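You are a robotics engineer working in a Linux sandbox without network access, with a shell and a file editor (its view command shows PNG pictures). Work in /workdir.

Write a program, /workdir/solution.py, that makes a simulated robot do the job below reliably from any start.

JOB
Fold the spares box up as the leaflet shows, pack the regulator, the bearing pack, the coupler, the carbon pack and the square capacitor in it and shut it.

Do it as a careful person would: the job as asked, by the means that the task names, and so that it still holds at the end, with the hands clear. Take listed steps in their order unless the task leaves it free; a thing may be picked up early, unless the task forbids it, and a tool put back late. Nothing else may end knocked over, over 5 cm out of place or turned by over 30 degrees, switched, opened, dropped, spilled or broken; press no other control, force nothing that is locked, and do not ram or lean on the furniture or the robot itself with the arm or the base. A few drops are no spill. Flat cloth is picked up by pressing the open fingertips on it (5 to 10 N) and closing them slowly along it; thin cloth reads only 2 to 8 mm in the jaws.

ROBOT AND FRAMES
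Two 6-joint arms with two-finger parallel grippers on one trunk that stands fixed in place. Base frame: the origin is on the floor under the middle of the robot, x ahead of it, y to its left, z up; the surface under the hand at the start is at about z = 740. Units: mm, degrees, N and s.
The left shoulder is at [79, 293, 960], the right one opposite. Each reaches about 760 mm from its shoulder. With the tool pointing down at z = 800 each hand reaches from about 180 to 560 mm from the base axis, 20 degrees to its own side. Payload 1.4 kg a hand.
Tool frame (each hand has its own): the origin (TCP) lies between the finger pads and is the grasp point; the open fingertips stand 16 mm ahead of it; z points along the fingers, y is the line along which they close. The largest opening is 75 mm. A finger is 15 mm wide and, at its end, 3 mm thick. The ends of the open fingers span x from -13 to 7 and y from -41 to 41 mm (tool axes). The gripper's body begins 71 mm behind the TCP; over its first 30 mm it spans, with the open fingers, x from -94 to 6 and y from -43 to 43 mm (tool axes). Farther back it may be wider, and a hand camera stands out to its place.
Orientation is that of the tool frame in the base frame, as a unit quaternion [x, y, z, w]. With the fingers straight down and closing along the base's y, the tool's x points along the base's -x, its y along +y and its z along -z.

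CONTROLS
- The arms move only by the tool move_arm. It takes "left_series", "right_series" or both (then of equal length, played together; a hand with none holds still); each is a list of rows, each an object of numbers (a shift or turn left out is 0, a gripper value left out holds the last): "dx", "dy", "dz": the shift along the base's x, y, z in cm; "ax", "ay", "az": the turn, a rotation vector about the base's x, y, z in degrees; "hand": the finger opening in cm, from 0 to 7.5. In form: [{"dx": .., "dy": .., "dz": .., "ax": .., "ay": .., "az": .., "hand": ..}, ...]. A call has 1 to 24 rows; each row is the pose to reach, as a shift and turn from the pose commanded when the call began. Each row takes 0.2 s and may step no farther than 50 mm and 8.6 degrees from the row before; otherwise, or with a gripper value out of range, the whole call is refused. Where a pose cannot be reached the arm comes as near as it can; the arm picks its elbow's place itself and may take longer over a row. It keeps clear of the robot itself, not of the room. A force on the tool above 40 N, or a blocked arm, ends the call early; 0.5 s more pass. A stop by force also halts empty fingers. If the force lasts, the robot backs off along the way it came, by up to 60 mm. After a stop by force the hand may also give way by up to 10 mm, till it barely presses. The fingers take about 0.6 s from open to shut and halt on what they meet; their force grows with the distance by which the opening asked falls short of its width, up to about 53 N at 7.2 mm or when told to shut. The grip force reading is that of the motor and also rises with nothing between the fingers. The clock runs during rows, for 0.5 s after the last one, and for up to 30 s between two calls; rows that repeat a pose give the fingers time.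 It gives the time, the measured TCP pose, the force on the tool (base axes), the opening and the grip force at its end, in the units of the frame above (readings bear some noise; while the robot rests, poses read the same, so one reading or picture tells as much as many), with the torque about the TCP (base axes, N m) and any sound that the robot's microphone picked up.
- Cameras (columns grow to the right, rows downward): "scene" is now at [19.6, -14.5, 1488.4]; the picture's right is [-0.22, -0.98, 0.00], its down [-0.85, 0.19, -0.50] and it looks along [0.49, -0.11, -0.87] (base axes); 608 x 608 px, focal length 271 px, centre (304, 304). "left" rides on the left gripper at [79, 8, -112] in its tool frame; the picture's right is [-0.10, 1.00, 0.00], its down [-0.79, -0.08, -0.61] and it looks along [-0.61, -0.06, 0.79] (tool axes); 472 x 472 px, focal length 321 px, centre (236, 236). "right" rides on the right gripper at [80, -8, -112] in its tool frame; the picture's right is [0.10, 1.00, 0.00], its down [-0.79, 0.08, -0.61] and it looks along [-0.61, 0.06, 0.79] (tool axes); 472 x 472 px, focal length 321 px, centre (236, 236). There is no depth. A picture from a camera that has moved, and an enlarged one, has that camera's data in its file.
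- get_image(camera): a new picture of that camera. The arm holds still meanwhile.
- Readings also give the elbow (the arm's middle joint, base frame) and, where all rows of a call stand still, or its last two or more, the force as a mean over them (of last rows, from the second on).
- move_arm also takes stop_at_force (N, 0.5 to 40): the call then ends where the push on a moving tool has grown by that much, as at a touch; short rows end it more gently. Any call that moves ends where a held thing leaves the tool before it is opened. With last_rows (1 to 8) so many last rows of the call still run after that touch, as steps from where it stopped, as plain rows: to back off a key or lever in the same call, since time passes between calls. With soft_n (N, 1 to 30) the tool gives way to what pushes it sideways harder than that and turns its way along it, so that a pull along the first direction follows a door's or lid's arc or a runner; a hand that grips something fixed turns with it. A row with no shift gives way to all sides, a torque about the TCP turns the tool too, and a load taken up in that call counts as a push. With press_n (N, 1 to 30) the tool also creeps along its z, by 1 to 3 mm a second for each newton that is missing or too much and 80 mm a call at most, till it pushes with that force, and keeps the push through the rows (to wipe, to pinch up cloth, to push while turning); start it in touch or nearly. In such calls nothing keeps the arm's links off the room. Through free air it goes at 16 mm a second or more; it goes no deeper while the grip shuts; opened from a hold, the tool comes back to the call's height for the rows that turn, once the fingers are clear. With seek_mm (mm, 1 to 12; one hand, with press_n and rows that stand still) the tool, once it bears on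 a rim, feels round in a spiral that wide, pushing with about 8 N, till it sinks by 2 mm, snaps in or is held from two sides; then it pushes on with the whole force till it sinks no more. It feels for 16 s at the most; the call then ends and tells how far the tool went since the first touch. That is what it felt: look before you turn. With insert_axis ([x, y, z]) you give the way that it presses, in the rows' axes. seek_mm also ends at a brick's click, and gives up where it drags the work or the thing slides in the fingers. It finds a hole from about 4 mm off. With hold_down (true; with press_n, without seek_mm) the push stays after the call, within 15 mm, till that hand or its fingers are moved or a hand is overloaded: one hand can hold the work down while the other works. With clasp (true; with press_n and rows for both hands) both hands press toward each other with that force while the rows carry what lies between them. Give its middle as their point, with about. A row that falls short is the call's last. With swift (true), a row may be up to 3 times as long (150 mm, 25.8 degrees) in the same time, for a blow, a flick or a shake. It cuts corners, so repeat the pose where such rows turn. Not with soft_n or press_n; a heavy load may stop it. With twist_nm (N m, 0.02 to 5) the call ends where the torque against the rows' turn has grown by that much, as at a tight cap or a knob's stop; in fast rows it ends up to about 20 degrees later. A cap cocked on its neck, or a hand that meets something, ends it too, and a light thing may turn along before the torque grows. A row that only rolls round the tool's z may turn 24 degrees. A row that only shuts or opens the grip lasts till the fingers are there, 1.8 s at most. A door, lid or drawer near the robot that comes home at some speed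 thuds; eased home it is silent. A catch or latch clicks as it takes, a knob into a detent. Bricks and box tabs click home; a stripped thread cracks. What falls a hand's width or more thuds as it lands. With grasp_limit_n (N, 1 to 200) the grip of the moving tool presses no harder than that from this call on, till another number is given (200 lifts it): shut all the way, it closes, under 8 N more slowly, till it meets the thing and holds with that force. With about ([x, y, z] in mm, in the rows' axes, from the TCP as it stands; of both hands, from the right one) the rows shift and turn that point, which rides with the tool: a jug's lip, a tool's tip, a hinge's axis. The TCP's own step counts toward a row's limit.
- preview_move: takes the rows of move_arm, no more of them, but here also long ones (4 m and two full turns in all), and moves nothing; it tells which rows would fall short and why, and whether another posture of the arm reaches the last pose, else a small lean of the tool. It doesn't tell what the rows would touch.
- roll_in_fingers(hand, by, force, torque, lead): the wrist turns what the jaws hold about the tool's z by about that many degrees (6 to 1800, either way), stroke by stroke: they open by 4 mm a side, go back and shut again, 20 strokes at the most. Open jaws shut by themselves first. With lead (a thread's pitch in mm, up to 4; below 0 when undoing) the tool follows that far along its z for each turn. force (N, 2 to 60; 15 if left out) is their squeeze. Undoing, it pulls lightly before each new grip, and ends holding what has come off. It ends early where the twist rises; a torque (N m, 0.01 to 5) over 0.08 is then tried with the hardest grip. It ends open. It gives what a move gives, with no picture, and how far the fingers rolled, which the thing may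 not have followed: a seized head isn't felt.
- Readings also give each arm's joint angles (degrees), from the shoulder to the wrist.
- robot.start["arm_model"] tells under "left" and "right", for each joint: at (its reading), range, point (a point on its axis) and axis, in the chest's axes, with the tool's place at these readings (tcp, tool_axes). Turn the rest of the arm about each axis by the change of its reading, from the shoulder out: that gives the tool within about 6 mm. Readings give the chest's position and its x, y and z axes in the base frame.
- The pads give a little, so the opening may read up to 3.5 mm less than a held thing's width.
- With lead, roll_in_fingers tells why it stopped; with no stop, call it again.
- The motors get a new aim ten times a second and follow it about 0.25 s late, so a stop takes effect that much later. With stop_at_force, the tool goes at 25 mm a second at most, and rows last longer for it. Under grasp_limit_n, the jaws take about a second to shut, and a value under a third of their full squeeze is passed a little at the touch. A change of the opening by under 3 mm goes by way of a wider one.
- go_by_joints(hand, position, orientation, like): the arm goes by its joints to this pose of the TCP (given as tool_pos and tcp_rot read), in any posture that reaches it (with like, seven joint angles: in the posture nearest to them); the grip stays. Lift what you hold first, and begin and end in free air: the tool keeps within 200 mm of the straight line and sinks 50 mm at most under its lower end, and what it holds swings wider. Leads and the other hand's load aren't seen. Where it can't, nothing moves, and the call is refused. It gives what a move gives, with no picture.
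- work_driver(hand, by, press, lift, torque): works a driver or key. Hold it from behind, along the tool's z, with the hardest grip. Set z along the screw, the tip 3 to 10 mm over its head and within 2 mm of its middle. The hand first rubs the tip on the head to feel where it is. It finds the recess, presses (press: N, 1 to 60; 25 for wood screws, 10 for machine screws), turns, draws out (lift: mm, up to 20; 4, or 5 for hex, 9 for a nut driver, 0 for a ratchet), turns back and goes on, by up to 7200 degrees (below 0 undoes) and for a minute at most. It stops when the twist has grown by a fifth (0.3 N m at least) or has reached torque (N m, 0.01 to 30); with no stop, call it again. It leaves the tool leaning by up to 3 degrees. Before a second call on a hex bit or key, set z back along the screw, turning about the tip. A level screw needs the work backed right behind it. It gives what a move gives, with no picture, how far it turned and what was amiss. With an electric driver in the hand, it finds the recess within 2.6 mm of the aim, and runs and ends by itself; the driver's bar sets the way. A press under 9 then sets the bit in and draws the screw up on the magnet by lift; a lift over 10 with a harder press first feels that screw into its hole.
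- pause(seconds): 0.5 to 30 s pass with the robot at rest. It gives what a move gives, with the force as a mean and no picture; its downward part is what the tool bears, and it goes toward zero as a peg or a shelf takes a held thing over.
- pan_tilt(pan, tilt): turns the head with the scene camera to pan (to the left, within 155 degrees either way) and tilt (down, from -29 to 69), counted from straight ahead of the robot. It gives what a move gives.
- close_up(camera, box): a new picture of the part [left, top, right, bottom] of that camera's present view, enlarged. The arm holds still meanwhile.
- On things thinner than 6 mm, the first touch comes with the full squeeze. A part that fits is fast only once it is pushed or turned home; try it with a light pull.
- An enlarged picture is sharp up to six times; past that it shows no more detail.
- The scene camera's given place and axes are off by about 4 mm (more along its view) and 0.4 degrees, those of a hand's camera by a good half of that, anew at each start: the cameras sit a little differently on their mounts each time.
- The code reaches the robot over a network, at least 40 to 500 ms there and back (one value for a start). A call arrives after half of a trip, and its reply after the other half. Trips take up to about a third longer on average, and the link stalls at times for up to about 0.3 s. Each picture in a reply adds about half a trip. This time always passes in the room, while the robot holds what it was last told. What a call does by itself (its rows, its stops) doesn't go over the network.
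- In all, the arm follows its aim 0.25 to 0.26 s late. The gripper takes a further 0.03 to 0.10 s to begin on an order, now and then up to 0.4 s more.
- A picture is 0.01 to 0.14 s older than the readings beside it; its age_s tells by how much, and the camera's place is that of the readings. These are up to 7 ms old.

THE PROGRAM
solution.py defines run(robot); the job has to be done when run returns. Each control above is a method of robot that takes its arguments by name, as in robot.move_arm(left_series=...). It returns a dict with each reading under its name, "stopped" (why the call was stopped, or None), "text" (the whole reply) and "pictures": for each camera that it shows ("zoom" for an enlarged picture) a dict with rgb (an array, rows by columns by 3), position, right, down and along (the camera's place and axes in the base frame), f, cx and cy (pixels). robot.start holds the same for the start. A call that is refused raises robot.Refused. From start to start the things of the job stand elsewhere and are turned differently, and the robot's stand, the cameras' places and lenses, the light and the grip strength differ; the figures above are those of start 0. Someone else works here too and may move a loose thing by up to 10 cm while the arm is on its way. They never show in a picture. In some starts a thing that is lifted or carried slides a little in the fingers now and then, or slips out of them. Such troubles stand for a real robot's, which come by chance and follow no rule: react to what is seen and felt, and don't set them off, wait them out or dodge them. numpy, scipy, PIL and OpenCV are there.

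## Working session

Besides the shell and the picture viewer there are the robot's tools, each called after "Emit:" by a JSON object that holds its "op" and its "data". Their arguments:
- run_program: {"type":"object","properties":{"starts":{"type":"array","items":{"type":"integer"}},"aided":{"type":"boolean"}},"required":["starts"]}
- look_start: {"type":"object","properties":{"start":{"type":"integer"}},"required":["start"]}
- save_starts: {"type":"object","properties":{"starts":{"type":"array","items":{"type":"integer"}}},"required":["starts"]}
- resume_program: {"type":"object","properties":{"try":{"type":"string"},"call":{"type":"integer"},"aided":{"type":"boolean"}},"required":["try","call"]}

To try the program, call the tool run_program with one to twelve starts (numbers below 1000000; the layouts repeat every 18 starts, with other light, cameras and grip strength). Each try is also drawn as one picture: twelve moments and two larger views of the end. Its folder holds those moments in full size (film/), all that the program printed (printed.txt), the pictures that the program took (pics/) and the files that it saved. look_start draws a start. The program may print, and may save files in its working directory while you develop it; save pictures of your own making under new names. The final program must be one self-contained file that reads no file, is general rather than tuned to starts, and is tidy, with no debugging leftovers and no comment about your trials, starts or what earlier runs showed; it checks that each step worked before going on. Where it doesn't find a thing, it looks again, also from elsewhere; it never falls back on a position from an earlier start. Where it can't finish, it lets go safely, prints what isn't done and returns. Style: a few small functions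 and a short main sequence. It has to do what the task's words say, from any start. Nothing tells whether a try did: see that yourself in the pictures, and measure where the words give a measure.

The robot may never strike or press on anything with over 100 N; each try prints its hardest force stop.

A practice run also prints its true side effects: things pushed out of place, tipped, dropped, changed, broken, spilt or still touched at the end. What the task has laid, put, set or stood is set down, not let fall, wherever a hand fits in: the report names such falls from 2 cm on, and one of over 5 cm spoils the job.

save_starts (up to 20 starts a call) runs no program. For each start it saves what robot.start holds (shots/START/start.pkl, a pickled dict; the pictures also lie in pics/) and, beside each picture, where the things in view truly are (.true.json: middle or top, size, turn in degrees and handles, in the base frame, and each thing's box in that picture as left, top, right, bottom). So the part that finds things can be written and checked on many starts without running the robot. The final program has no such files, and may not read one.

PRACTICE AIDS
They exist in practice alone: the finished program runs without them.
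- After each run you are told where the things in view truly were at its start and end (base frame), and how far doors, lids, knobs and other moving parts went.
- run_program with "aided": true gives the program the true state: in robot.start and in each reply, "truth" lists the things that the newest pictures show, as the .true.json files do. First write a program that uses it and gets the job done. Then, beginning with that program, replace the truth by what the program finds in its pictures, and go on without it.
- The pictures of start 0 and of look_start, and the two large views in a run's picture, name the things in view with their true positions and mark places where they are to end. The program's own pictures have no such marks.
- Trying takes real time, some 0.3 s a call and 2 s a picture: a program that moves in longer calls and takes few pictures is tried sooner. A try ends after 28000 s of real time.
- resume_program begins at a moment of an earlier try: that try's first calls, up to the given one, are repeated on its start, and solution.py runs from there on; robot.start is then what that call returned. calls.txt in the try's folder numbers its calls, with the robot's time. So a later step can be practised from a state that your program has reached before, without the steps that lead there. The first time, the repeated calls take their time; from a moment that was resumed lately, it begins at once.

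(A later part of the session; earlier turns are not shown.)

```bash
cd /workdir; cat src/survey.py src/fold.py
```

```text
def grid(low, high, cell, height=TABLE):
    x, y = np.mgrid[low[0]:high[0]:cell, low[1]:high[1]:cell]
    return np.dstack([x, y, np.full(x.shape, height)])


def seen_on(view, state, points):
    """The logarithms of the colours that a picture shows at a grid of points, and where it shows any."""
    pixels = view.project(state, points)
    return np.log(sample(view.smooth, pixels, 0) + 8), sample(view.hidden(state), pixels, 1) == 0


def opened(mask, size):
    return cv2.morphologyEx(mask.astype(np.uint8), cv2.MORPH_OPEN, np.ones((size, size))) > 0


def largest(mask):
    labels = cv2.connectedComponents(mask.astype(np.uint8))[1]
    return mask & (labels == np.bincount(labels[mask], minlength=1).argmax())


def inwards(mask):
    return cv2.distanceTransform(mask.astype(np.uint8), cv2.DIST_L2, 5)


CELL = 4
MAP = grid((-200, -1000), (1200, 1000), CELL)


def cells_of(points):
    cell = np.clip(np.round((points - MAP[0, 0])[..., :2] / CELL), 0, np.subtract(MAP.shape[:2], 1)).astype(int)
    return cell[..., 0], cell[..., 1]


class Room:
    """The table as the head sees it: its near edge, its walls, the card, and whatever else stands on it."""

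    def __init__(self, view, state):
        colour, self.known = seen_on(view, state, MAP)
        red, green, blue = cv2.GaussianBlur(colour, (0, 0), 1).transpose(2, 0, 1)
        near = self.known & (MAP[..., 0] > 200) & (np.hypot(MAP[..., 0], MAP[..., 1]) < 800)
        bare = near & (red - green < np.quantile((red - green)[near], 0.2))
        redder, browner = (shade - np.median(shade[bare]) for shade in (red - green, red - blue))
        seeds = 1 * opened(abs(redder) < 0.045, 3) + 2 * opened(abs(redder) > 0.08, 2)
        regions = cv2.watershed(np.exp(colour).clip(0, 255).astype(np.uint8), np.where(self.known, seeds, 2).astype(np.int32))
        self.bare = opened(regions == 1, 3)
        self.square_up(MAP[opened(self.bare, 7) & (MAP[..., 0] > PLATE[1][0])])
        self.card = largest(opened(self.known & (browner > 0.3) & (self.inside_edge(MAP) > 8) & (self.off_walls(MAP) > 8), 3))
        self.open = (cv2.GaussianBlur((self.bare | self.card) * 1.0, (0, 0), 35 / CELL) > 0.3) & (self.inside_edge(MAP) > 0)
        self.parts, self.clear = {}, np.full(self.bare.shape, 999.0)

    def square_up(self, cells):
        """Find the rectangle whose sides the bare table follows farthest."""
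        ways = rot(Z, np.arange(0, 360, 0.5)) @ X
        ahead = cells[::2] @ ways.T
        ends = np.sort(ahead, axis=0)[-8]
        length = (ahead > ends - 12).sum(0) * 2 * CELL**2 / 12
        sides = np.arange(0, 720, 180) + length.reshape(4, -1).sum(0).argmax()
        front = sides[ends[sides].argmin()]
        self.edge = ways[front], ends[front]
        self.walls = [(ways[i], ends[i]) for i in sides if i != front and length[i] > 300]

    def chart(self, covered):
        """Note how far each cell is from the things that must be left alone."""
        taken = opened(self.known & ~self.bare & ~covered & (self.inside_edge(MAP) > 12) & (self.off_walls(MAP) > 12), 5)
        self.clear = CELL * (inwards(~taken) - inwards(taken))

    def inside_edge(self, points):
        return self.edge[1] - points @ self.edge[0]

    def off_walls(self, points):
        return np.min([end - points @ way for way, end in self.walls + [(Z, 3000)]], axis=0)

    def distance(self, points):
        """The distance to the walls and to other things, taken to rise at 60 degrees from where they are seen to begin."""
        return np.minimum(self.off_walls(points), 0.87 * self.clear[cells_of(points)] + 0.5 * (points[..., 2] - TABLE))

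    def things(self):
        parts = list(self.parts.values())
        return (np.array([part.centre for part in parts]),
                np.array([np.hypot(*part.size[:2]) / 2 - 4 for part in parts])) if parts else None


def find_blank(room):
    """The place and turn at which the flat blank covers the most card and the least bare table."""
    found, worth = [], (room.card * 1.0 - room.bare).astype(np.float32)
    for yaw in np.arange(-180, 180, 2) + heading(room.edge[0]) % 360:
        shape = panel_at(grid((-340, -340), (341, 341), CELL) @ rot(Z, yaw)) >= 0
        cover = cv2.filter2D(worth, -1, shape.astype(np.float32), borderType=cv2.BORDER_CONSTANT)
        found.append((cover.max(), *MAP.reshape(-1, 3)[cover.argmax(), :2], yaw))
    return max(found)[1:]


# The parts in their order: length, width and height of the body, colour, and place in the box.
Kind = namedtuple("Kind", "size colour berth")
KINDS = {"regulator": Kind((44, 44, 21), "white", (-46, 38)), "bearing pack": Kind((40, 40, 18), "blue", (-48, -34)),
         "coupler": Kind((40, 40, 17), "black", (4, 0)), "carbon pack": Kind((50, 28, 20), "green", (46, -36)),
         "square capacitor": Kind((38, 20, 28), "black", (49, 40))}
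Part = namedtuple("Part", "centre yaw size score", defaults=(1,))


def corners_of(name, part):
    ring = polar(0.5, np.arange(0, 360, 15)) if name == "coupler" else span(-0.5, 0.5, -0.5, 0.5)
    return part.centre + np.array([(x, y, z) for x, y in ring for z in (-0.5, 0.5)]) * part.size @ rot(Z, part.yaw).T


def likeness(colour, cell, tint):
    """How much each cell of a map looks like a part of this colour, from 0 to 1."""
    red, green, blue = colour.transpose(2, 0, 1)
    ground = cv2.medianBlur((colour * 45).astype(np.uint8), int(60 / cell) * 2 + 1) / 45
    lighter, grey = green - ground[..., 1], np.interp(np.ptp(colour, axis=2), (0.3, 0.42), (1, 0))
    plain = {"white": np.interp(lighter, (0.05, 0.2), (0, 1)) * grey, "black": np.interp(lighter, (-0.45, -0.2), (1, 0)) * grey}
    if tint in plain:
        return plain[tint]
    greener = green - red - np.maximum(ground[..., 1] - ground[..., 0], 0.05)
    hue = np.minimum(blue - green - 0.12, 2 * greener) if tint == "blue" else np.minimum(greener, green - blue + 0.15)
    hue = np.interp(hue, (0.08, 0.2), (0, 1))
    return np.maximum(hue, sum(plain.values()) * (inwards(~opened(hue > 0.5, int(6 / cell))) < 15 / cell))


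def edge_ways(image, strong):
    """For each cell, how sharp an edge runs there, split by the way that it faces."""
    dx, dy = np.gradient(np.atleast_3d(image), axis=(0, 1))
    ways = np.dstack([(dx * dx - dy * dy).sum(2), 2 * (dx * dy).sum(2)])
    return ways / (np.linalg.norm(ways, axis=2, keepdims=True) + strong**2)


def stencil(name, part, eye, cell, half):
    """What a part looks like in a level map through its middle: its outline's edges, and its colour inside but not around."""
    sight = corners_of(name, part) - eye
    spots = (eye + sight * (part.centre[2] - eye[2]) / sight[:, 2:] - part.centre)[:, 1::-1] / cell + half
    shape = np.zeros((2 * half + 1,) * 2, np.uint8)
    cv2.fillConvexPoly(shape, cv2.convexHull((spots * 16).astype(np.int32)), 1, shift=4)
    edges, around = edge_ways(cv2.GaussianBlur(shape * 1.0, (0, 0), 1), 1), (shape == 0) & (inwards(shape == 0) < 7 / cell)
    return np.dstack([edges / np.linalg.norm(edges, axis=2).sum(), shape / shape.sum() - around / around.sum()])


def sightings(rig, view, name, about, radius, cell=1.0):
    """The places near a point of the table where a part may lie, the best fit first."""
    size, half, slack = KINDS[name].size, int(52 / cell), int(14 / cell)
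    points = grid(about - radius - 70, about + radius + 70, cell, TABLE + size[2] / 2)
    colour, known = seen_on(view, rig.state, points)
    marks = np.dstack([edge_ways(colour, 0.06), likeness(colour, cell, KINDS[name].colour)]) * known[..., None]
    blobs = cv2.GaussianBlur(marks[..., 2], (0, 0), 11 / cell) - cv2.GaussianBlur(marks[..., 2], (0, 0), 24 / cell)
    blobs *= (np.linalg.norm((points - about)[..., :2], axis=2) < radius) & rig.room.open[cells_of(points)]
    for part in (part for key, part in rig.room.parts.items() if key != name):
        blobs *= np.linalg.norm(points - part.centre, axis=2) > 22
    peaks = np.argwhere((blobs == cv2.dilate(blobs, np.ones((slack, slack)))) & (blobs > 0.1))
    found, eye = [], view.pose(rig.state)[0]
    for i, j in peaks:
        near, fits = marks[i - half - slack:i + half + slack + 1, j - half - slack:j + half + slack + 1].astype(np.float32), []
        for yaw in [0] if name == "coupler" else range(0, 90 if size[0] == size[1] else 180, int(4 * cell)):
            shape = stencil(name, Part(points[i, j], yaw, size), eye, cell, half).astype(np.float32)
            _, score, _, (dj, di) = cv2.minMaxLoc(cv2.matchTemplate(near, shape, cv2.TM_CCORR))
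            fits.append(Part(points[i + di - slack, j + dj - slack], yaw, size, score / 2))
        found.append(best(fits))
    return sorted(found, key=lambda part: -part.score)


def lookouts(rig):
    """Pictures of the table in reach: from the head, then from each hand and the head as the arms swing about."""
    reach = MAP[rig.room.bare & (np.min([np.linalg.norm(MAP - BASE[side], axis=2) for side in HANDS], axis=0) < 800)
                & (MAP[..., 0] > PLATE[1][0])]
    yield scene_view(rig, reach)
    for side, pan in product(HANDS, (-25, 25)):
        lookout = Step(*forward(side, np.array([pan, -5, 5, 80, 0, 0]))[:2], 75)
        if ease(rig, side, [lookout], card_spots(rig.state)) > 0:
            travel(rig, side, lookout)
            views = hand_view(rig, side), scene_view(rig, reach)
            park(rig, side)
            yield from views


def locate(rig, name):
    """Find a part anywhere on the table."""
    for view in lookouts(rig):
        found = [part for rough in sightings(rig, view, name, np.array([450, 0, TABLE]), 680, 2.5)[:3] if rough.score > 0.25
                 for part in sightings(rig, scene_view(rig, rough.centre[None]) if view.camera == "scene" else view, name, rough.centre, 25)]
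        [note(rig, f"{name[:3]} {part.score:.2f}", part=(name, part)) for part in found]
        if found and best(found).score > 0.45:
            rig.room.parts[name] = best(found)
            return
    raise Trouble(f"the {name} is not to be seen")


def survey(rig):
    """Draw the arms back and find the table, the blank and the parts."""
    for side, pan in zip(HANDS, (-5, -45)):
        rig.move(side, [parked(side, pan)], 40)
    for _ in range(2):
        rig.overview = View(rig, "scene", rig.robot.get_image(camera="scene")["pictures"]["scene"])
        rig.room = Room(rig.overview, rig.state)
        park(rig, *HANDS)
    rig.state[PLACE] = find_blank(rig.room)
    for name in reversed(KINDS):
        locate(rig, name)
    covered = CELL * inwards(panel_at((MAP - (*rig.state[:2], 0)) @ rot(Z, rig.state[2])) < 0) < 14
    rig.room.chart(covered | (cdist(MAP.reshape(-1, 3), rig.room.things()[0]).min(1) < 48).reshape(covered.shape))
    if look(rig, "scene") < 60:
        raise Trouble("the blank is not to be seen")


def stance(state, name, along, flip, skew):
    """For a hand at a panel's crease, its jaws closing across it, a maker of steps.

    A step puts a fingertip (1 the outer, -1 the inner, 0 between them) so far out from the crease and so far up.
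    """
    parent, out, crease, outline = PANELS[name]
    R, t = panel_frames(state)[parent]
    axis = np.cross(out, Z)
    origin = t + (middle_of(name) + np.multiply.outer(along, axis) + np.multiply.outer(np.abs(skew), Z / 10)) @ R.T
    upright = rot(out, skew) @ rot(Z, flip) @ np.c_[-axis, out, -Z]
    plane = R @ np.c_[out, Z]

    def step(place, lean, width, finger=0, force=(0, 0), gap=None):
        place = place - polar(finger * (width if gap is None else gap) / 2, -lean)
        return Step(origin + place @ plane.T, R @ rot(axis, -lean) @ upright, width, plane @ force)
    return step


def depth_of(name):
    _, out, crease, outline = PANELS[name]
    return max(np.array(outline) @ out[:2]) - crease


def middle_of(name):
    """The point of a crease that lies across from the middle of the flap's far edge."""
    _, out, _, outline = PANELS[name]
    corners = np.c_[outline, np.zeros(len(outline))]
    return corners[corners @ out > max(corners @ out) - 1].mean(0) - out * depth_of(name)


def squeeze_shapes(depth, pin, bite, angles, most_lean):
    """Fold angle, lean and opening at which jaws pinned beside the crease hold the flap, as far as they can."""
    for angle in angles:
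        face = polar(CARD / 2, angle - 90) + (pin, -CARD / 2)
        edge, tip = polar(depth, angle) + face, polar(depth - bite, angle) + face
        lean = heading(edge) - np.degrees(np.arcsin(min(1, bite / np.hypot(*edge))))
        lean = heading(tip) if angle - heading(tip) > 90 else lean
        if lean > most_lean or edge @ polar(1, lean) < 5:
            return
        yield angle, -lean, max(edge @ polar(1, lean), tip @ polar(1, lean))


STANCES = dict(along=(-50, -25, 0, 25, 50), flip=(0, 180), skew=(0, 6, -6, 13, -13, 20, -20))
PEELS = dict(STANCES, skew=(21, -21, 27, -27))
PRESS = (0, -25)


def let_go(at, foot, lean):
    return [at(foot, lean / 2, 75, -1, (0, -8)), at((foot[0], 6), -8, 75, -1), at((foot[0], 65), -4, 75, -1)]


def shifted(steps, shift):
    return [step._replace(tip=step.tip + shift) for step in steps]


def touch_down(rig, side, land):
    """Land, once more where the jaws have missed their aim, and tell how far beside it they stand."""
    lead = np.zeros(3)
    for _ in range(4):
        rig.move(side, shifted(land[-2:], lead), 7)
        miss = (rig.tool(side).tip - land[-1].tip) * (1, 1, 0)
        lead -= 0.8 * miss
        if abs(miss @ land[-1].axes[:, 1]) < 1.8:
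            break
    return miss


def peel_path(state, side, name, width=64, **how):
    """Clamp a flat flap between a pad's corner at its edge and a fingertip that pins the card, and tip it up."""
    at, depth = stance(state, name, **how), depth_of(name)
    foot, tilts = (depth + 3 - width, CARD / 2), ((-3, 7), (-9, 14), (-15, 14), (-21, 14), (-27, 18), (-33, 18))
    return ([at((depth + 5, up), 6, 75, 1) for up in (55, 9, -CARD / 2)],
            [at(foot, lean, width - less, -1, PRESS, width) for lean, less in tilts], let_go(at, foot, -36))


def family(name):
    """A flap, the panel that bears it, and the panels that it bears."""
    return [each for each in NAMES if name in (each, PANELS[each][0])] + [PANELS[name][0]]


def peel_planner(rig, name):
    return single(rig, partial(peel_path, name=name), PEELS, family(name))


def peel(rig, name):
    plan, = arrange(rig, peel_planner(rig, name))
    side, arm, lean = plan.side, rig.arms[plan.side], 2.5
    shift = touch_down(rig, side, approach(rig, plan)[0])
    at = stance(rig.state, name, *(plan.path.keywords[key] for key in STANCES))
    edge = partial(at, (depth_of(name) + 5, -CARD / 2), finger=1, force=PRESS)
    while arm.grip < 9 and arm.opening > depth_of(name) + 6:
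        rig.move(side, shifted([edge(lean, arm.width), edge(lean, arm.width - 3.2)], shift), 8, rest=1)
        note(rig, f"{lean:.1f}:{arm.opening:.0f}/{arm.grip:.0f}")
        lean -= np.interp(arm.grip, (1, 3, 7), (1, 0.6, 0.4))
    _, roll, leave = plan.path(rig.state, width=arm.opening)
    for step in shifted(roll, shift):
        rig.move(side, [step], 5, grip=11)
        note(rig, f"{arm.opening:.0f}/{arm.grip:.0f}")
    rig.move(side, shifted(leave, shift), 20)


def roll_over(at, foot, depth, pin, bite, angles):
    shapes = list(squeeze_shapes(depth, pin, bite, np.linspace(*angles, 100), 40))
    shapes = [shapes[i] for i in np.linspace(0, len(shapes) - 1, 11).astype(int)]
    return shapes[0], [at(foot, lean, width - np.interp(angle + lean, (40, 70), (8, 2.5)), -1, (0, np.interp(angle, (30, 60), (-21, -13))), width)
                       for angle, lean, width in shapes], let_go(at, foot, shapes[-1][1])


def flap(state, name):
    """A flap's depth and angle. The wall top and the inner wall fold as one flap."""
    return (53.4, state[ANGLE[name]] + state[ANGLE["inner wall"]]) if name == "wall top" else (depth_of(name), state[ANGLE[name]])


def squeeze_path(state, side, name, peak, **how):
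    """Pin the card beside the crease with one fingertip and roll the flap over toward it with the other."""
    depth, angle = flap(state, name)
    at, edge = stance(lying(state), name, **how), polar(depth, angle)
    pin = min(75 - 6 - edge[0], depth + 8, 34 if name == "wall top" else 99)
    bite = min(edge[1], depth - 0.6 * pin)
    foot, lean = (-pin, CARD / 2), 2 if bite == edge[1] else -4
    (_, start, gap), roll, leave = roll_over(at, foot, depth, pin, bite, (angle, peak))
    start = min(lean, start + 2)
    land = [at((-pin, up), lean, 75, -1) for up in (max(55, height_of(state, name) + 20), 12, CARD / 2)]
    catch = [at(foot, lean, 75, -1, (0, -8)), at(foot, start, 75, -1, (0, -10)), at(foot, start, gap - 6, -1, (0, roll[0].force[2]), gap)]
    return land, catch + roll, leave + [raised(leave[-1], 70 * ("lid" in name))]


def lying(state):
    return with_angles(state, {"front wall": 0, "back wall": 0, "lid": 0})


def height_of(state, name):
    return on_panels(state, RIM_PANEL, RIM_POINT)[RIM_PANEL == NAMES.index(name), 2].max() - TABLE


def snap_path(state, side, name, peak, **how):
    """Catch a straight flap by its edge while the panel that bears it stands off the table, and press that down."""
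    parent, out, depth = *PANELS[name][:2], flap(state, name)[0]
    at, (R, t), (S, s) = stance(lying(state), name, **how), panel_frames(state)[parent], panel_frames(state)["floor"]
    pin = min(26, 73 - depth)
    spot = middle_of(name) - out * pin + Z * CARD / 2
    x, height = ((R @ spot + t - s) @ S - middle_of(name)) @ np.c_[out, Z]
    z = min(0.85 * height, 27)
    lean = np.degrees(np.arcsin(z / 78))
    gap, bite = polar(depth + pin, lean + heading(out @ R.T @ S @ np.c_[out, Z]) * z / height)
    bite = min(bite, 0.72 * depth)
    (_, _, end), roll, leave = roll_over(at, (x, CARD / 2), depth, pin - 4, bite, (np.degrees(np.arcsin(bite / depth)), peak))
    land = [at((x, up), lean, 75, -1) for up in (height_of(state, name) + 55, z + 10, z)]
    catch = [at((x, z), lean, gap - 3, -1), at((x, z / 2), lean / 2, (gap + end) / 2 - 5, -1, (0, -5)),
             at((x, CARD / 2), 0, end - 8, -1, (0, -16), end)]
    return land, catch + roll, leave


def squeeze(rig, name, peak):
    angle, is_side = flap(rig.state, name)[1], "side" in name
    maker = snap_path if angle < 15 and not is_side else squeeze_path
    choices = dict(STANCES, along=(-12, 12)) if not is_side else PEELS if angle < 15 else STANCES
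    plan, = arrange(rig, single(rig, partial(maker, name=name, peak=peak), choices, NAMES if "lid" in name else family(name)))
    land, roll, leave = approach(rig, plan)
    shift = touch_down(rig, plan.side, land)
    for stage in [roll[:1], roll[1:3], roll[3:7], roll[7:]] if angle < 15 else [roll]:
        rig.move(plan.side, shifted(stage, shift), 8, grip=15 if angle < 20 else 25)
        tell(rig, "sq", plan.side)
    if angle > 50 or not is_side:
        rig.robot.pause(seconds=8)
    rig.move(plan.side, shifted(leave, shift), 20)


def grab_path(state, side, name, peak, **how):
    """Take a flap that stands clear of the table between the pads and turn it up."""
    at = stance(lying(state), name, **how)
    land = [at((5, up), 40, 66, -1) for up in (130, 75, 46)]
    bend = [at((5, 4 + polar(width, 40)[1]), 40, width, -1) for width in (45, 28, 21, 14, 7)]
    bend += [at(polar(9, angle), 90 - angle, 0) for angle in np.linspace(50, peak, 4)]
    return land, bend, [at((6, 35), 25, 0), at((2, 45), 25, 60, -1), at((2, 130), 15, 60, -1)]


GRABS = dict(along=(-15, 15), flip=(0, 180), skew=(0, 15, -15, 30, -30, 45, -45))


def grab(rig, name, peak):
    plan, = arrange(rig, single(rig, partial(grab_path, name=name, peak=peak), GRABS, ["lid", name]))
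    land, bend, leave = approach(rig, plan)
    rig.move(plan.side, land, 10)
    for stage in (bend[:2], bend[2:3], bend[3:4], bend[4:5], bend[5:6], bend[6:]):
        rig.move(plan.side, stage, 8, grip=30, rest=1)
        tell(rig, "grab", plan.side)
    rig.move(plan.side, leave, 15)
```

```bash
cd /workdir; cat src/push.py src/swing.py src/lid.py
```

```text
DOWN = np.diag([-1.0, 1, -1])
SHUT_FINGERS = np.array([(x, y * (2.5 + up / 7), -up) for up in np.arange(0, 50, 4.0)
                         for x in (6, -6 - 0.9 * up) for y in (1, -1)])


def leaning(side, point, lean, sway=0):
    """The turn that makes hanging fingers at a point lean away from the shoulder and sway across that."""
    way = heading(point - BASE[side])
    return rot(Z, way) @ rot(Y, -lean) @ rot(X, sway) @ rot(Z, -way)


def with_angles(state, angles):
    state = state.copy()
    state[[ANGLE[name] for name in angles]] = list(angles.values())
    return state


def hold_path(state, side, x, y, roll, lean, sway):
    """Shut fingers come down on the floor of the box."""
    R, t = panel_frames(state)["floor"]
    spot = t + np.stack([x, y, x * 0 + CARD / 2], -1) @ R.T
    hold = Step(spot, leaning(side, spot, lean, sway) @ rot(Z, heading(spot - BASE[side]) + roll) @ DOWN, 0, -18 * Z)
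    return [raised(hold, 75), raised(hold, 10), hold],


HOLDS = dict(x=(-50, 0, 50), y=(-110, -50, 0, 55, 150), roll=(-80, 0, 80), lean=(0, 15, 30, 42), sway=(-20, 0, 20))


def with_hold(rig, maker, choices, touches, holds):
    """A planner for work of one hand that leaves the other room to hold the box down."""
    def planner(state):
        teams = []
        for work in plans(rig, state, maker, choices, touches)[:6]:
            if work.score < -5 or teams and worst(teams[-1]) > min(8, work.score):
                break
            beside = swept(work.side, sum(work.path(state)[:2], []), 25)
            teams.append((work, plans(rig, state, hold_path, holds, (), [other(work.side)], beside)[0]))
        return max(teams, key=worst, default=(work, work))
    return planner


@contextmanager
def held_down(rig, hold):
    above, near, down = hold.path(rig.state)[0]
    travel(rig, hold.side, above)
    rig.move(hold.side, [near, down._replace(force=-3 * Z)], 12)
    rig.move(hold.side, [down._replace(tip=rig.tool(hold.side).tip)], 12)
    yield
    rig.move(hold.side, [raised(down, 0), above], 15)


def ear_path(state, side, name, peak, first, last, lean, sway):
    """Shut fingers come down behind an ear and push it round its crease, low down and tips first."""
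    _, out, crease, outline = PANELS[name]
    path = []
    for angle in np.linspace(state[ANGLE[name]] - 22, peak, 9):
        R, t = panel_frames(with_angles(state, {name: angle}))[name]
        spot, push = t + R @ (out * (crease + 44) + (103 * np.sign(outline[0][0]), 0, -CARD / 2)), R[:, 2]
        axes = leaning(side, spot, lean, sway) @ rot(Z, heading(-push) + first + (last - first) * max(0, angle) / peak) @ DOWN
        ahead = np.degrees(np.arcsin(axes[..., :2, 2] @ push[:2]))
        axes = rot(np.cross(push, Z), np.maximum(0, np.interp(angle, (35, 90), (14, -25)) - ahead)) @ axes
        corners = SHUT_FINGERS @ np.swapaxes(axes, -1, -2)
        leading = np.where(corners[..., 2] < 34, corners @ R @ (Z - 0.5 * out), -99).argmax(-1)
        lead = np.einsum("...ij,...j->...i", axes, SHUT_FINGERS[leading])
        force = push * np.interp(angle - state[ANGLE[name]], (0, 15), (0, 1.2))
        path.append(Step((spot - lead) * (1, 1, 0) + (TABLE + 13) * Z, axes, 0, force))
    off = path[-1]._replace(tip=path[-1].tip + (18 * R @ out - 12 * push) * (1, 1, 0))
    return [raised(path[0], 60)], path, [raised(off, 0), raised(off, 60)]


EAR_PUSHES = dict(first=(-80, -30, 30, 80), last=(-110, -55, 0, 55, 110), lean=(-28, -14, 0, 12, 24), sway=(-22, 0, 22))


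def push_ear(rig, name, peak):
    work, hold = arrange(rig, with_hold(rig, partial(ear_path, name=name, peak=peak), EAR_PUSHES, family(name), HOLDS))
    with held_down(rig, hold):
        _, push, leave = approach(rig, work)
        rig.move(work.side, push, 10, rest=12)
        tell(rig, "ear", work.side)
        rig.move(work.side, leave, 20)


def pinch_path(state, side, name, moves, **how):
    """Pinch a standing wall, carry it through some moves (each a turn and a shift), and let go at the last."""
    at, out = stance(state, name, **how), polar(40, state[ANGLE[name]])[0]
    down = [at((out, 80), 0, 45), at((out, 18), 0, 45), at((out / 2, 18), 0, 22), at((0, 18), 0, 0)]

    def carried(step, R, t):
        return step._replace(tip=step.tip @ R.T + t, axes=R @ step.axes)
    up = [at((0, 18), 0, 0), at((2, 18), 0, 40), at((2, 80), 0, 40)]
    return down, [carried(down[-1], *move) for move in moves], [carried(step, *moves[-1]) for step in up]


def tipping(state, name, angle):
    """The move of the tray that folds a crease to this angle while its flap stays on the table."""
    (R, t), (S, s) = (panel_frames(with_angles(state, {name: a}))[name] for a in (0, angle))
    return R @ S.T, t - R @ S.T @ s


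PINCHES = dict(along=(-55, -25, 0, 25, 55), flip=(0, 180), skew=(0, 10, -10, 20, -20, 30, -30))


def sliding(state, place):
    """The moves that take the box step by step to another place."""
    R, t = panel_frames(state)["floor"]
    frames = [panel_frames(between)["floor"] for between in np.linspace(state, placed(state, place), 7)]
    return [(S @ R.T, s - S @ R.T @ t + up * Z) for (S, s), up in zip(frames + frames[-1:], [6] * 7 + [0])]


def pinches(rig, state, moves):
    return [plan for wall in SIDES if state[ANGLE[wall]] > 55
            for plan in plans(rig, state, partial(pinch_path, name=wall, moves=moves), PINCHES, NAMES)]


def route(rig, state, place, legs=3):
    """The pinches, each with the place where it ends, that take the box to a place. Empty if there is no way."""
    for share in (1, 0.55, 0.3)[:legs]:
        stop = state[PLACE] + share * (place - state[PLACE])
        found = pinches(rig, state, sliding(state, stop))
        if found and best(found).score > 0:
            rest = route(rig, placed(state, stop), place, legs - 1) if share < 1 else []
            return [(best(found), stop)] + rest if rest or share == 1 else []
    return []


def slide(rig, plan, stop):
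    down, along, up = approach(rig, plan)
    rig.move(plan.side, down, 12, grip=30, rest=2)
    rig.move(plan.side, along, 12, grip=30, rest=2)
    rig.state[PLACE] = stop
    rig.move(plan.side, up, 12, grip=30)
    review(rig)


def placed(state, place):
    return np.r_[place, state[3:]]


def box_room(rig, state):
    """The least room that the box has to the things about it and before it would tip off the table."""
    spots = on_panels(state, RIM_PANEL[::5], RIM_POINT[::5])
    gaps = [cdist(spots, [part.centre]).min() - np.hypot(*part.size[:2]) / 2 - 6
            for name, part in rig.room.parts.items() if name not in rig.packed]
    return min(rig.room.distance(spots).min() - 15, to_block(spots, *PLATE).min() - 20, *gaps,
               rig.room.inside_edge(spots.mean(0)) - 70, rig.room.inside_edge(panel_frames(state)["floor"][1]) - 55)


PLACES = np.array(list(product(range(265, 541, 25), range(-300, 301, 30), range(-96, 97, 12))), float)


def better_place(rig, planner, score):
    """The route to the place for the box that best combines ease for some work with a short way there."""
    here, least, legs = rig.state[PLACE], min(0, box_room(rig, rig.state) - 3), []
    places = PLACES + here * Z
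    tolls = np.linalg.norm((places - here) * (1, 1, 2), axis=1) / 50
    for i in np.argsort(tolls):
        if 10 - tolls[i] < score:
            break
        states = np.linspace(placed(rig.state, places[i]), rig.state, 6)
        if box_room(rig, states[0]) > 0 and all(box_room(rig, state) > least for state in states[1:-1]):
            worth = min(10, worst(planner(states[0]))) - tolls[i]
            way = route(rig, rig.state, places[i]) if worth > score else []
            score, legs = (worth, way) if way else (score, legs)
    return legs


def arrange(rig, planner):
    """Slide the box to where some work is easy, unless it is easy enough here, and give the plans for that work."""
    team = planner(rig.state)
    for enough in (3, -1, -1):
        legs = better_place(rig, planner, max(worst(team) - 2, -9)) if worst(team) < enough else []
        if not legs:
            break
        for _, stop in legs:
            slide(rig, best(pinches(rig, rig.state, sliding(rig.state, stop))), stop)
        team = planner(rig.state)
    show(*team)
    if worst(team) < -5:
        raise Trouble("there is no room for the hands")
    return team


def bow_planner(rig, name, peak):
    """A planner for taking the tray by a side and tipping it onto a flat flap."""
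    def planner(state):
        moves = [tipping(state, name, peak * share) for share in np.sin(np.linspace(0, np.pi, 9))]
        swung = on_panels(state, SPOT_PANEL, SPOTS)[SPOTS @ PANELS[name][1] < -150] @ moves[4][0].T + moves[4][1]
        card = swung, -15 if name == "front wall" else -50
        return [best(plan._replace(score=min(plan.score, ease(rig, plan.side, plan.path(state)[1][4:5], card), swing_room(state, moves)))
                     for plan in pinches(rig, state, moves))]
    return planner


def swing_room(state, moves):
    spots = on_panels(state, SPOT_PANEL, SPOTS)
    stops = np.array([spots @ R.T + t for R, t in moves])
    return to_block(np.linspace(stops[:-1], stops[1:], 8), *PLATE).min() - 20


def bow(rig, name, peak):
    plan, = arrange(rig, bow_planner(rig, name, peak))
    down, tip, up = approach(rig, plan)
    rig.move(plan.side, down, 12, rest=3)
    rig.move(plan.side, [step._replace(force=-4 * Z) for step in tip[:5]], 10, rest=25)
    tell(rig, "tipped", plan.side)
    rig.move(plan.side, tip[5:] + up, 14)


def raise_path(state, side, **how):
    """A leaning finger goes under the front wall and raises it."""
    at, start = partial(stance(state, "front wall", **how), finger=1), state[ANGLE["front wall"]]
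    top = state[ANGLE["wall top"]] + state[ANGLE["inner wall"]]
    rise = []
    for angle in np.linspace(start, 86, 6):
        corner = polar(50, angle)
        up = max(5, corner[1] * 0.66)
        ends = [corner * min(1, up / corner[1]), corner, corner + polar(54, angle + top)]
        rise.append((max(x - (z - up) * np.tan(np.radians(LEAN)) for x, z in ends) + 2, up))
    clear = max(50, (polar(50, start) + polar(54, start + top))[0]) + 12
    return ([at((clear + 10, 80), LEAN, 75)], [at(place, LEAN, 75) for place in [(clear, 8)] + rise],
            [at(place, LEAN, 75) for place in ((45, 35), (85, 60), (90, 100))])


def roll_path(state, side, **how):
    """One finger raises the front wall, the other turns the inner wall down behind it, and the jaws press it home."""
    at, (above, rise, _) = partial(stance(state, "front wall", **how), finger=1), raise_path(state, side, **how)
    rise += [at((4, 34), LEAN, 48), at((4, 34), 34, 48), at((4, 33), 22, 46)]
    over = [at((3, 28), 15, 44), at((3, 22), 11, 42), at((3, 16), 7, 34), at((2, 14), 2, 27)]
    home = [at((x, 16), lean, width, force=(0, -5), gap=max(width, 10))
            for x, lean, width in ((8, -10, 29), (8, -10, 22), (8, -10, 16), (8, -10, 10), (8, -10, 0), (2, 0, 0), (1, 4, 0))]
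    return above, rise, over, home, [at((5, 16), -4, 0, force=(0, -5), gap=10)], [at((12, 14), 0, 36), at((12, 110), 0, 36)]


LEAN = 48
ROLLS = dict(along=(-10, 10), flip=(0, 180), skew=(0, 12, -12, 24, -24))
FLOOR_HOLDS = dict(HOLDS, y=(-10, 15))


def raise_wall(rig, name):
    work, hold = arrange(rig, with_hold(rig, raise_path, ROLLS, NAMES, FLOOR_HOLDS))
    with held_down(rig, hold):
        _, rise, leave = approach(rig, work)
        rig.guide(work.side, rise, most=14)
        rig.move(work.side, leave, 15)


def roll_wall(rig, name):
    work, hold = arrange(rig, with_hold(rig, roll_path, ROLLS, NAMES, FLOOR_HOLDS))
    with held_down(rig, hold):
        _, rise, over, home, settle, leave = approach(rig, work)
        force = rig.guide(work.side, rise, most=14)
    rig.guide(work.side, [step._replace(force=force) for step in over], most=16)
    for step in home:
        rig.move(work.side, [step], 8, grip=30, rest=2)
        tell(rig, "home", work.side)
    rig.move(work.side, settle, 8, grip=8, rest=5)
    tell(rig, "soft", work.side)
    rig.move(work.side, leave, 15)


def clamp_path(state, side, **how):
    """Take the tray by its double front wall, lean out of the lid's way with loose jaws, and leave."""
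    at = stance(state, "front wall", **how)
    return ([at((-3, 90), 0, 40), at((-3, 31), 0, 40), at((-3, 31), 0, 0)],
            [at((2, 32), 0, 28, 1), at((3, 38), 16, 40, 1), at((4, 40), 32, 45, 1)],
            [at((10, 52), 32, 45, 1), at((70, 75), 25, 45, 1), at((85, 155), 0, 45, 1)])


def on_lid(wall, lid, far):
    return polar(48, wall) + polar(far, wall + lid)


def lid_path(state, side, **how):
    """Shut fingers come from behind the lid's edge, raise the back wall by it, and bring the lid over."""
    at, walls = stance(state, "back wall", **how), np.linspace(state[ANGLE["back wall"]], 90, 6)

    def behind(wall, lid, gap=3):
        lean, short = np.interp(wall, (35, 75), (42, 26)), np.interp(lid, (10, 43), (32, 78))
        face = max(wall + lid, 98 - lean)
        tip = on_lid(wall, lid, 153) - polar(short, face) + polar(gap, face - 90)
        return at(tip, lean, 0, force=polar(1.7, face + 90))
    start = behind(walls[0], -2, 14)
    return ([drawn_back(start, 110), drawn_back(start, 0)],
            [behind(*angles) for angles in [*zip(walls, np.linspace(0, 10, 6)), (90, 20)]],
            [behind(90, 32), behind(90, 43)], [behind(90, 51), behind(90, 58)])


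def backing_path(state, side, lean, whole=False, **how):
    """Shut fingers stand on the table behind the box; the whole path also leads there from the lid, and away."""
    at = stance(state, "back wall", **how)
    come = [at((-30, 115), 26, 0), at((30, 85), lean, 0), at((26, 10), lean, 0)]
    stand = [at((10, 6), lean, 0), at((10, -1), lean, 0, force=(0, -17))]
    return (come, stand, [at((18, 6), lean, 0), at((30, 90), lean, 0)]) if whole else (stand,)


def tuck_path(state, side, **how):
    """One open finger keeps the lid down, the other presses the lid flap in, and together they take it into the box."""
    at = partial(stance(state, "front wall", **how), finger=-1)
    spot = lambda lid, far: polar(far, 90 - lid) + (-163, 50)
    return ([at((-66, 155), 0, 75), at(spot(65, 107), -2, 75, force=(0, -1))],
            [at(spot(66, 96), -3, 70, force=(-1.5, -1)), at(spot(66, 86), -3, 62, force=(-3.5, -1))],
            [at(spot(73, 86), 2, 62, force=(-3.5, -1)), at(spot(80, 86), 7, 62, force=(-3.5, -2))],
            [at(spot(81, 86), 7, 75, force=(0, -2)), at(spot(86, 86), 0, 75, force=(0, -6)), at(spot(92, 86), -5, 75, force=(0, -10))],
            [at(spot(88, 86), -5, 75), at((-82, 130), 0, 75)])


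LID_PUSHES = dict(along=(-40, 0, 40), flip=(0, 180), skew=(0, 15, -15, 30, -30))
CLAMPS = dict(along=(-60, 0, 60), flip=(0, 180), skew=(0, 15, -15, 30, -30, 40, -40))


def shut_planner(rig):
    """A planner for the four parts that the two hands play in shutting the lid."""
    def planner(state):
        lift = plans(rig, state, lid_path, LID_PUSHES, NAMES)[0]
        lift = lift._replace(score=min(lift.score, rig.room.inside_edge(panel_frames(state)["floor"][1]) - 105))
        if lift.score < -5:
            return [lift]
        front = [other(lift.side)]
        clamp = plans(rig, state, clamp_path, CLAMPS, NAMES, front, swept(lift.side, lift.path(state)[1], 5))[0]
        tuck = plans(rig, state, tuck_path, LID_PUSHES, NAMES, front)[0]
        beside = swept(tuck.side, sum(tuck.path(state)[:4], []), 15)
        return lift, clamp, tuck, plans(rig, state, backing_path, dict(LID_PUSHES, lean=(8, 16, 24)), NAMES, [lift.side], beside)[0]
    return planner


def shut(rig, name):
    lift, clamp, tuck, backing = arrange(rig, shut_planner(rig))
    front, rear = clamp.side, lift.side
    take, lean_out, leave = approach(rig, clamp)
    rig.move(front, take, 12, grip=25, rest=6)
    reach, up, over, down = approach(rig, lift)
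    for side, stage, pace in ((rear, reach, 15), (rear, up, 10), (front, lean_out, 8), (rear, over, 8),
                              (front, leave[:2], 12), (rear, down, 8), (front, leave[2:], 20)):
        rig.move(side, stage, pace)
        tell(rig, "lid", side)
    travel_lid(rig)
    above, on_top = tuck.path(rig.state)[0]
    rig.move(front, [above], 15)
    look(rig, front)
    (_, on_top), *press, off = tuck.path(rig.state)
    rig.move(front, [on_top], 8)
    come, stand, go = backing.path(rig.state, whole=True)
    rig.move(rear, come + stand, 12)
    for step in sum(press, []):
        rig.move(front, [step], 6, rest=1)
        tell(rig, "tuck", front)
    rig.robot.pause(seconds=10)
    rig.move(rear, go, 12)
    rig.move(front, off, 12)
```

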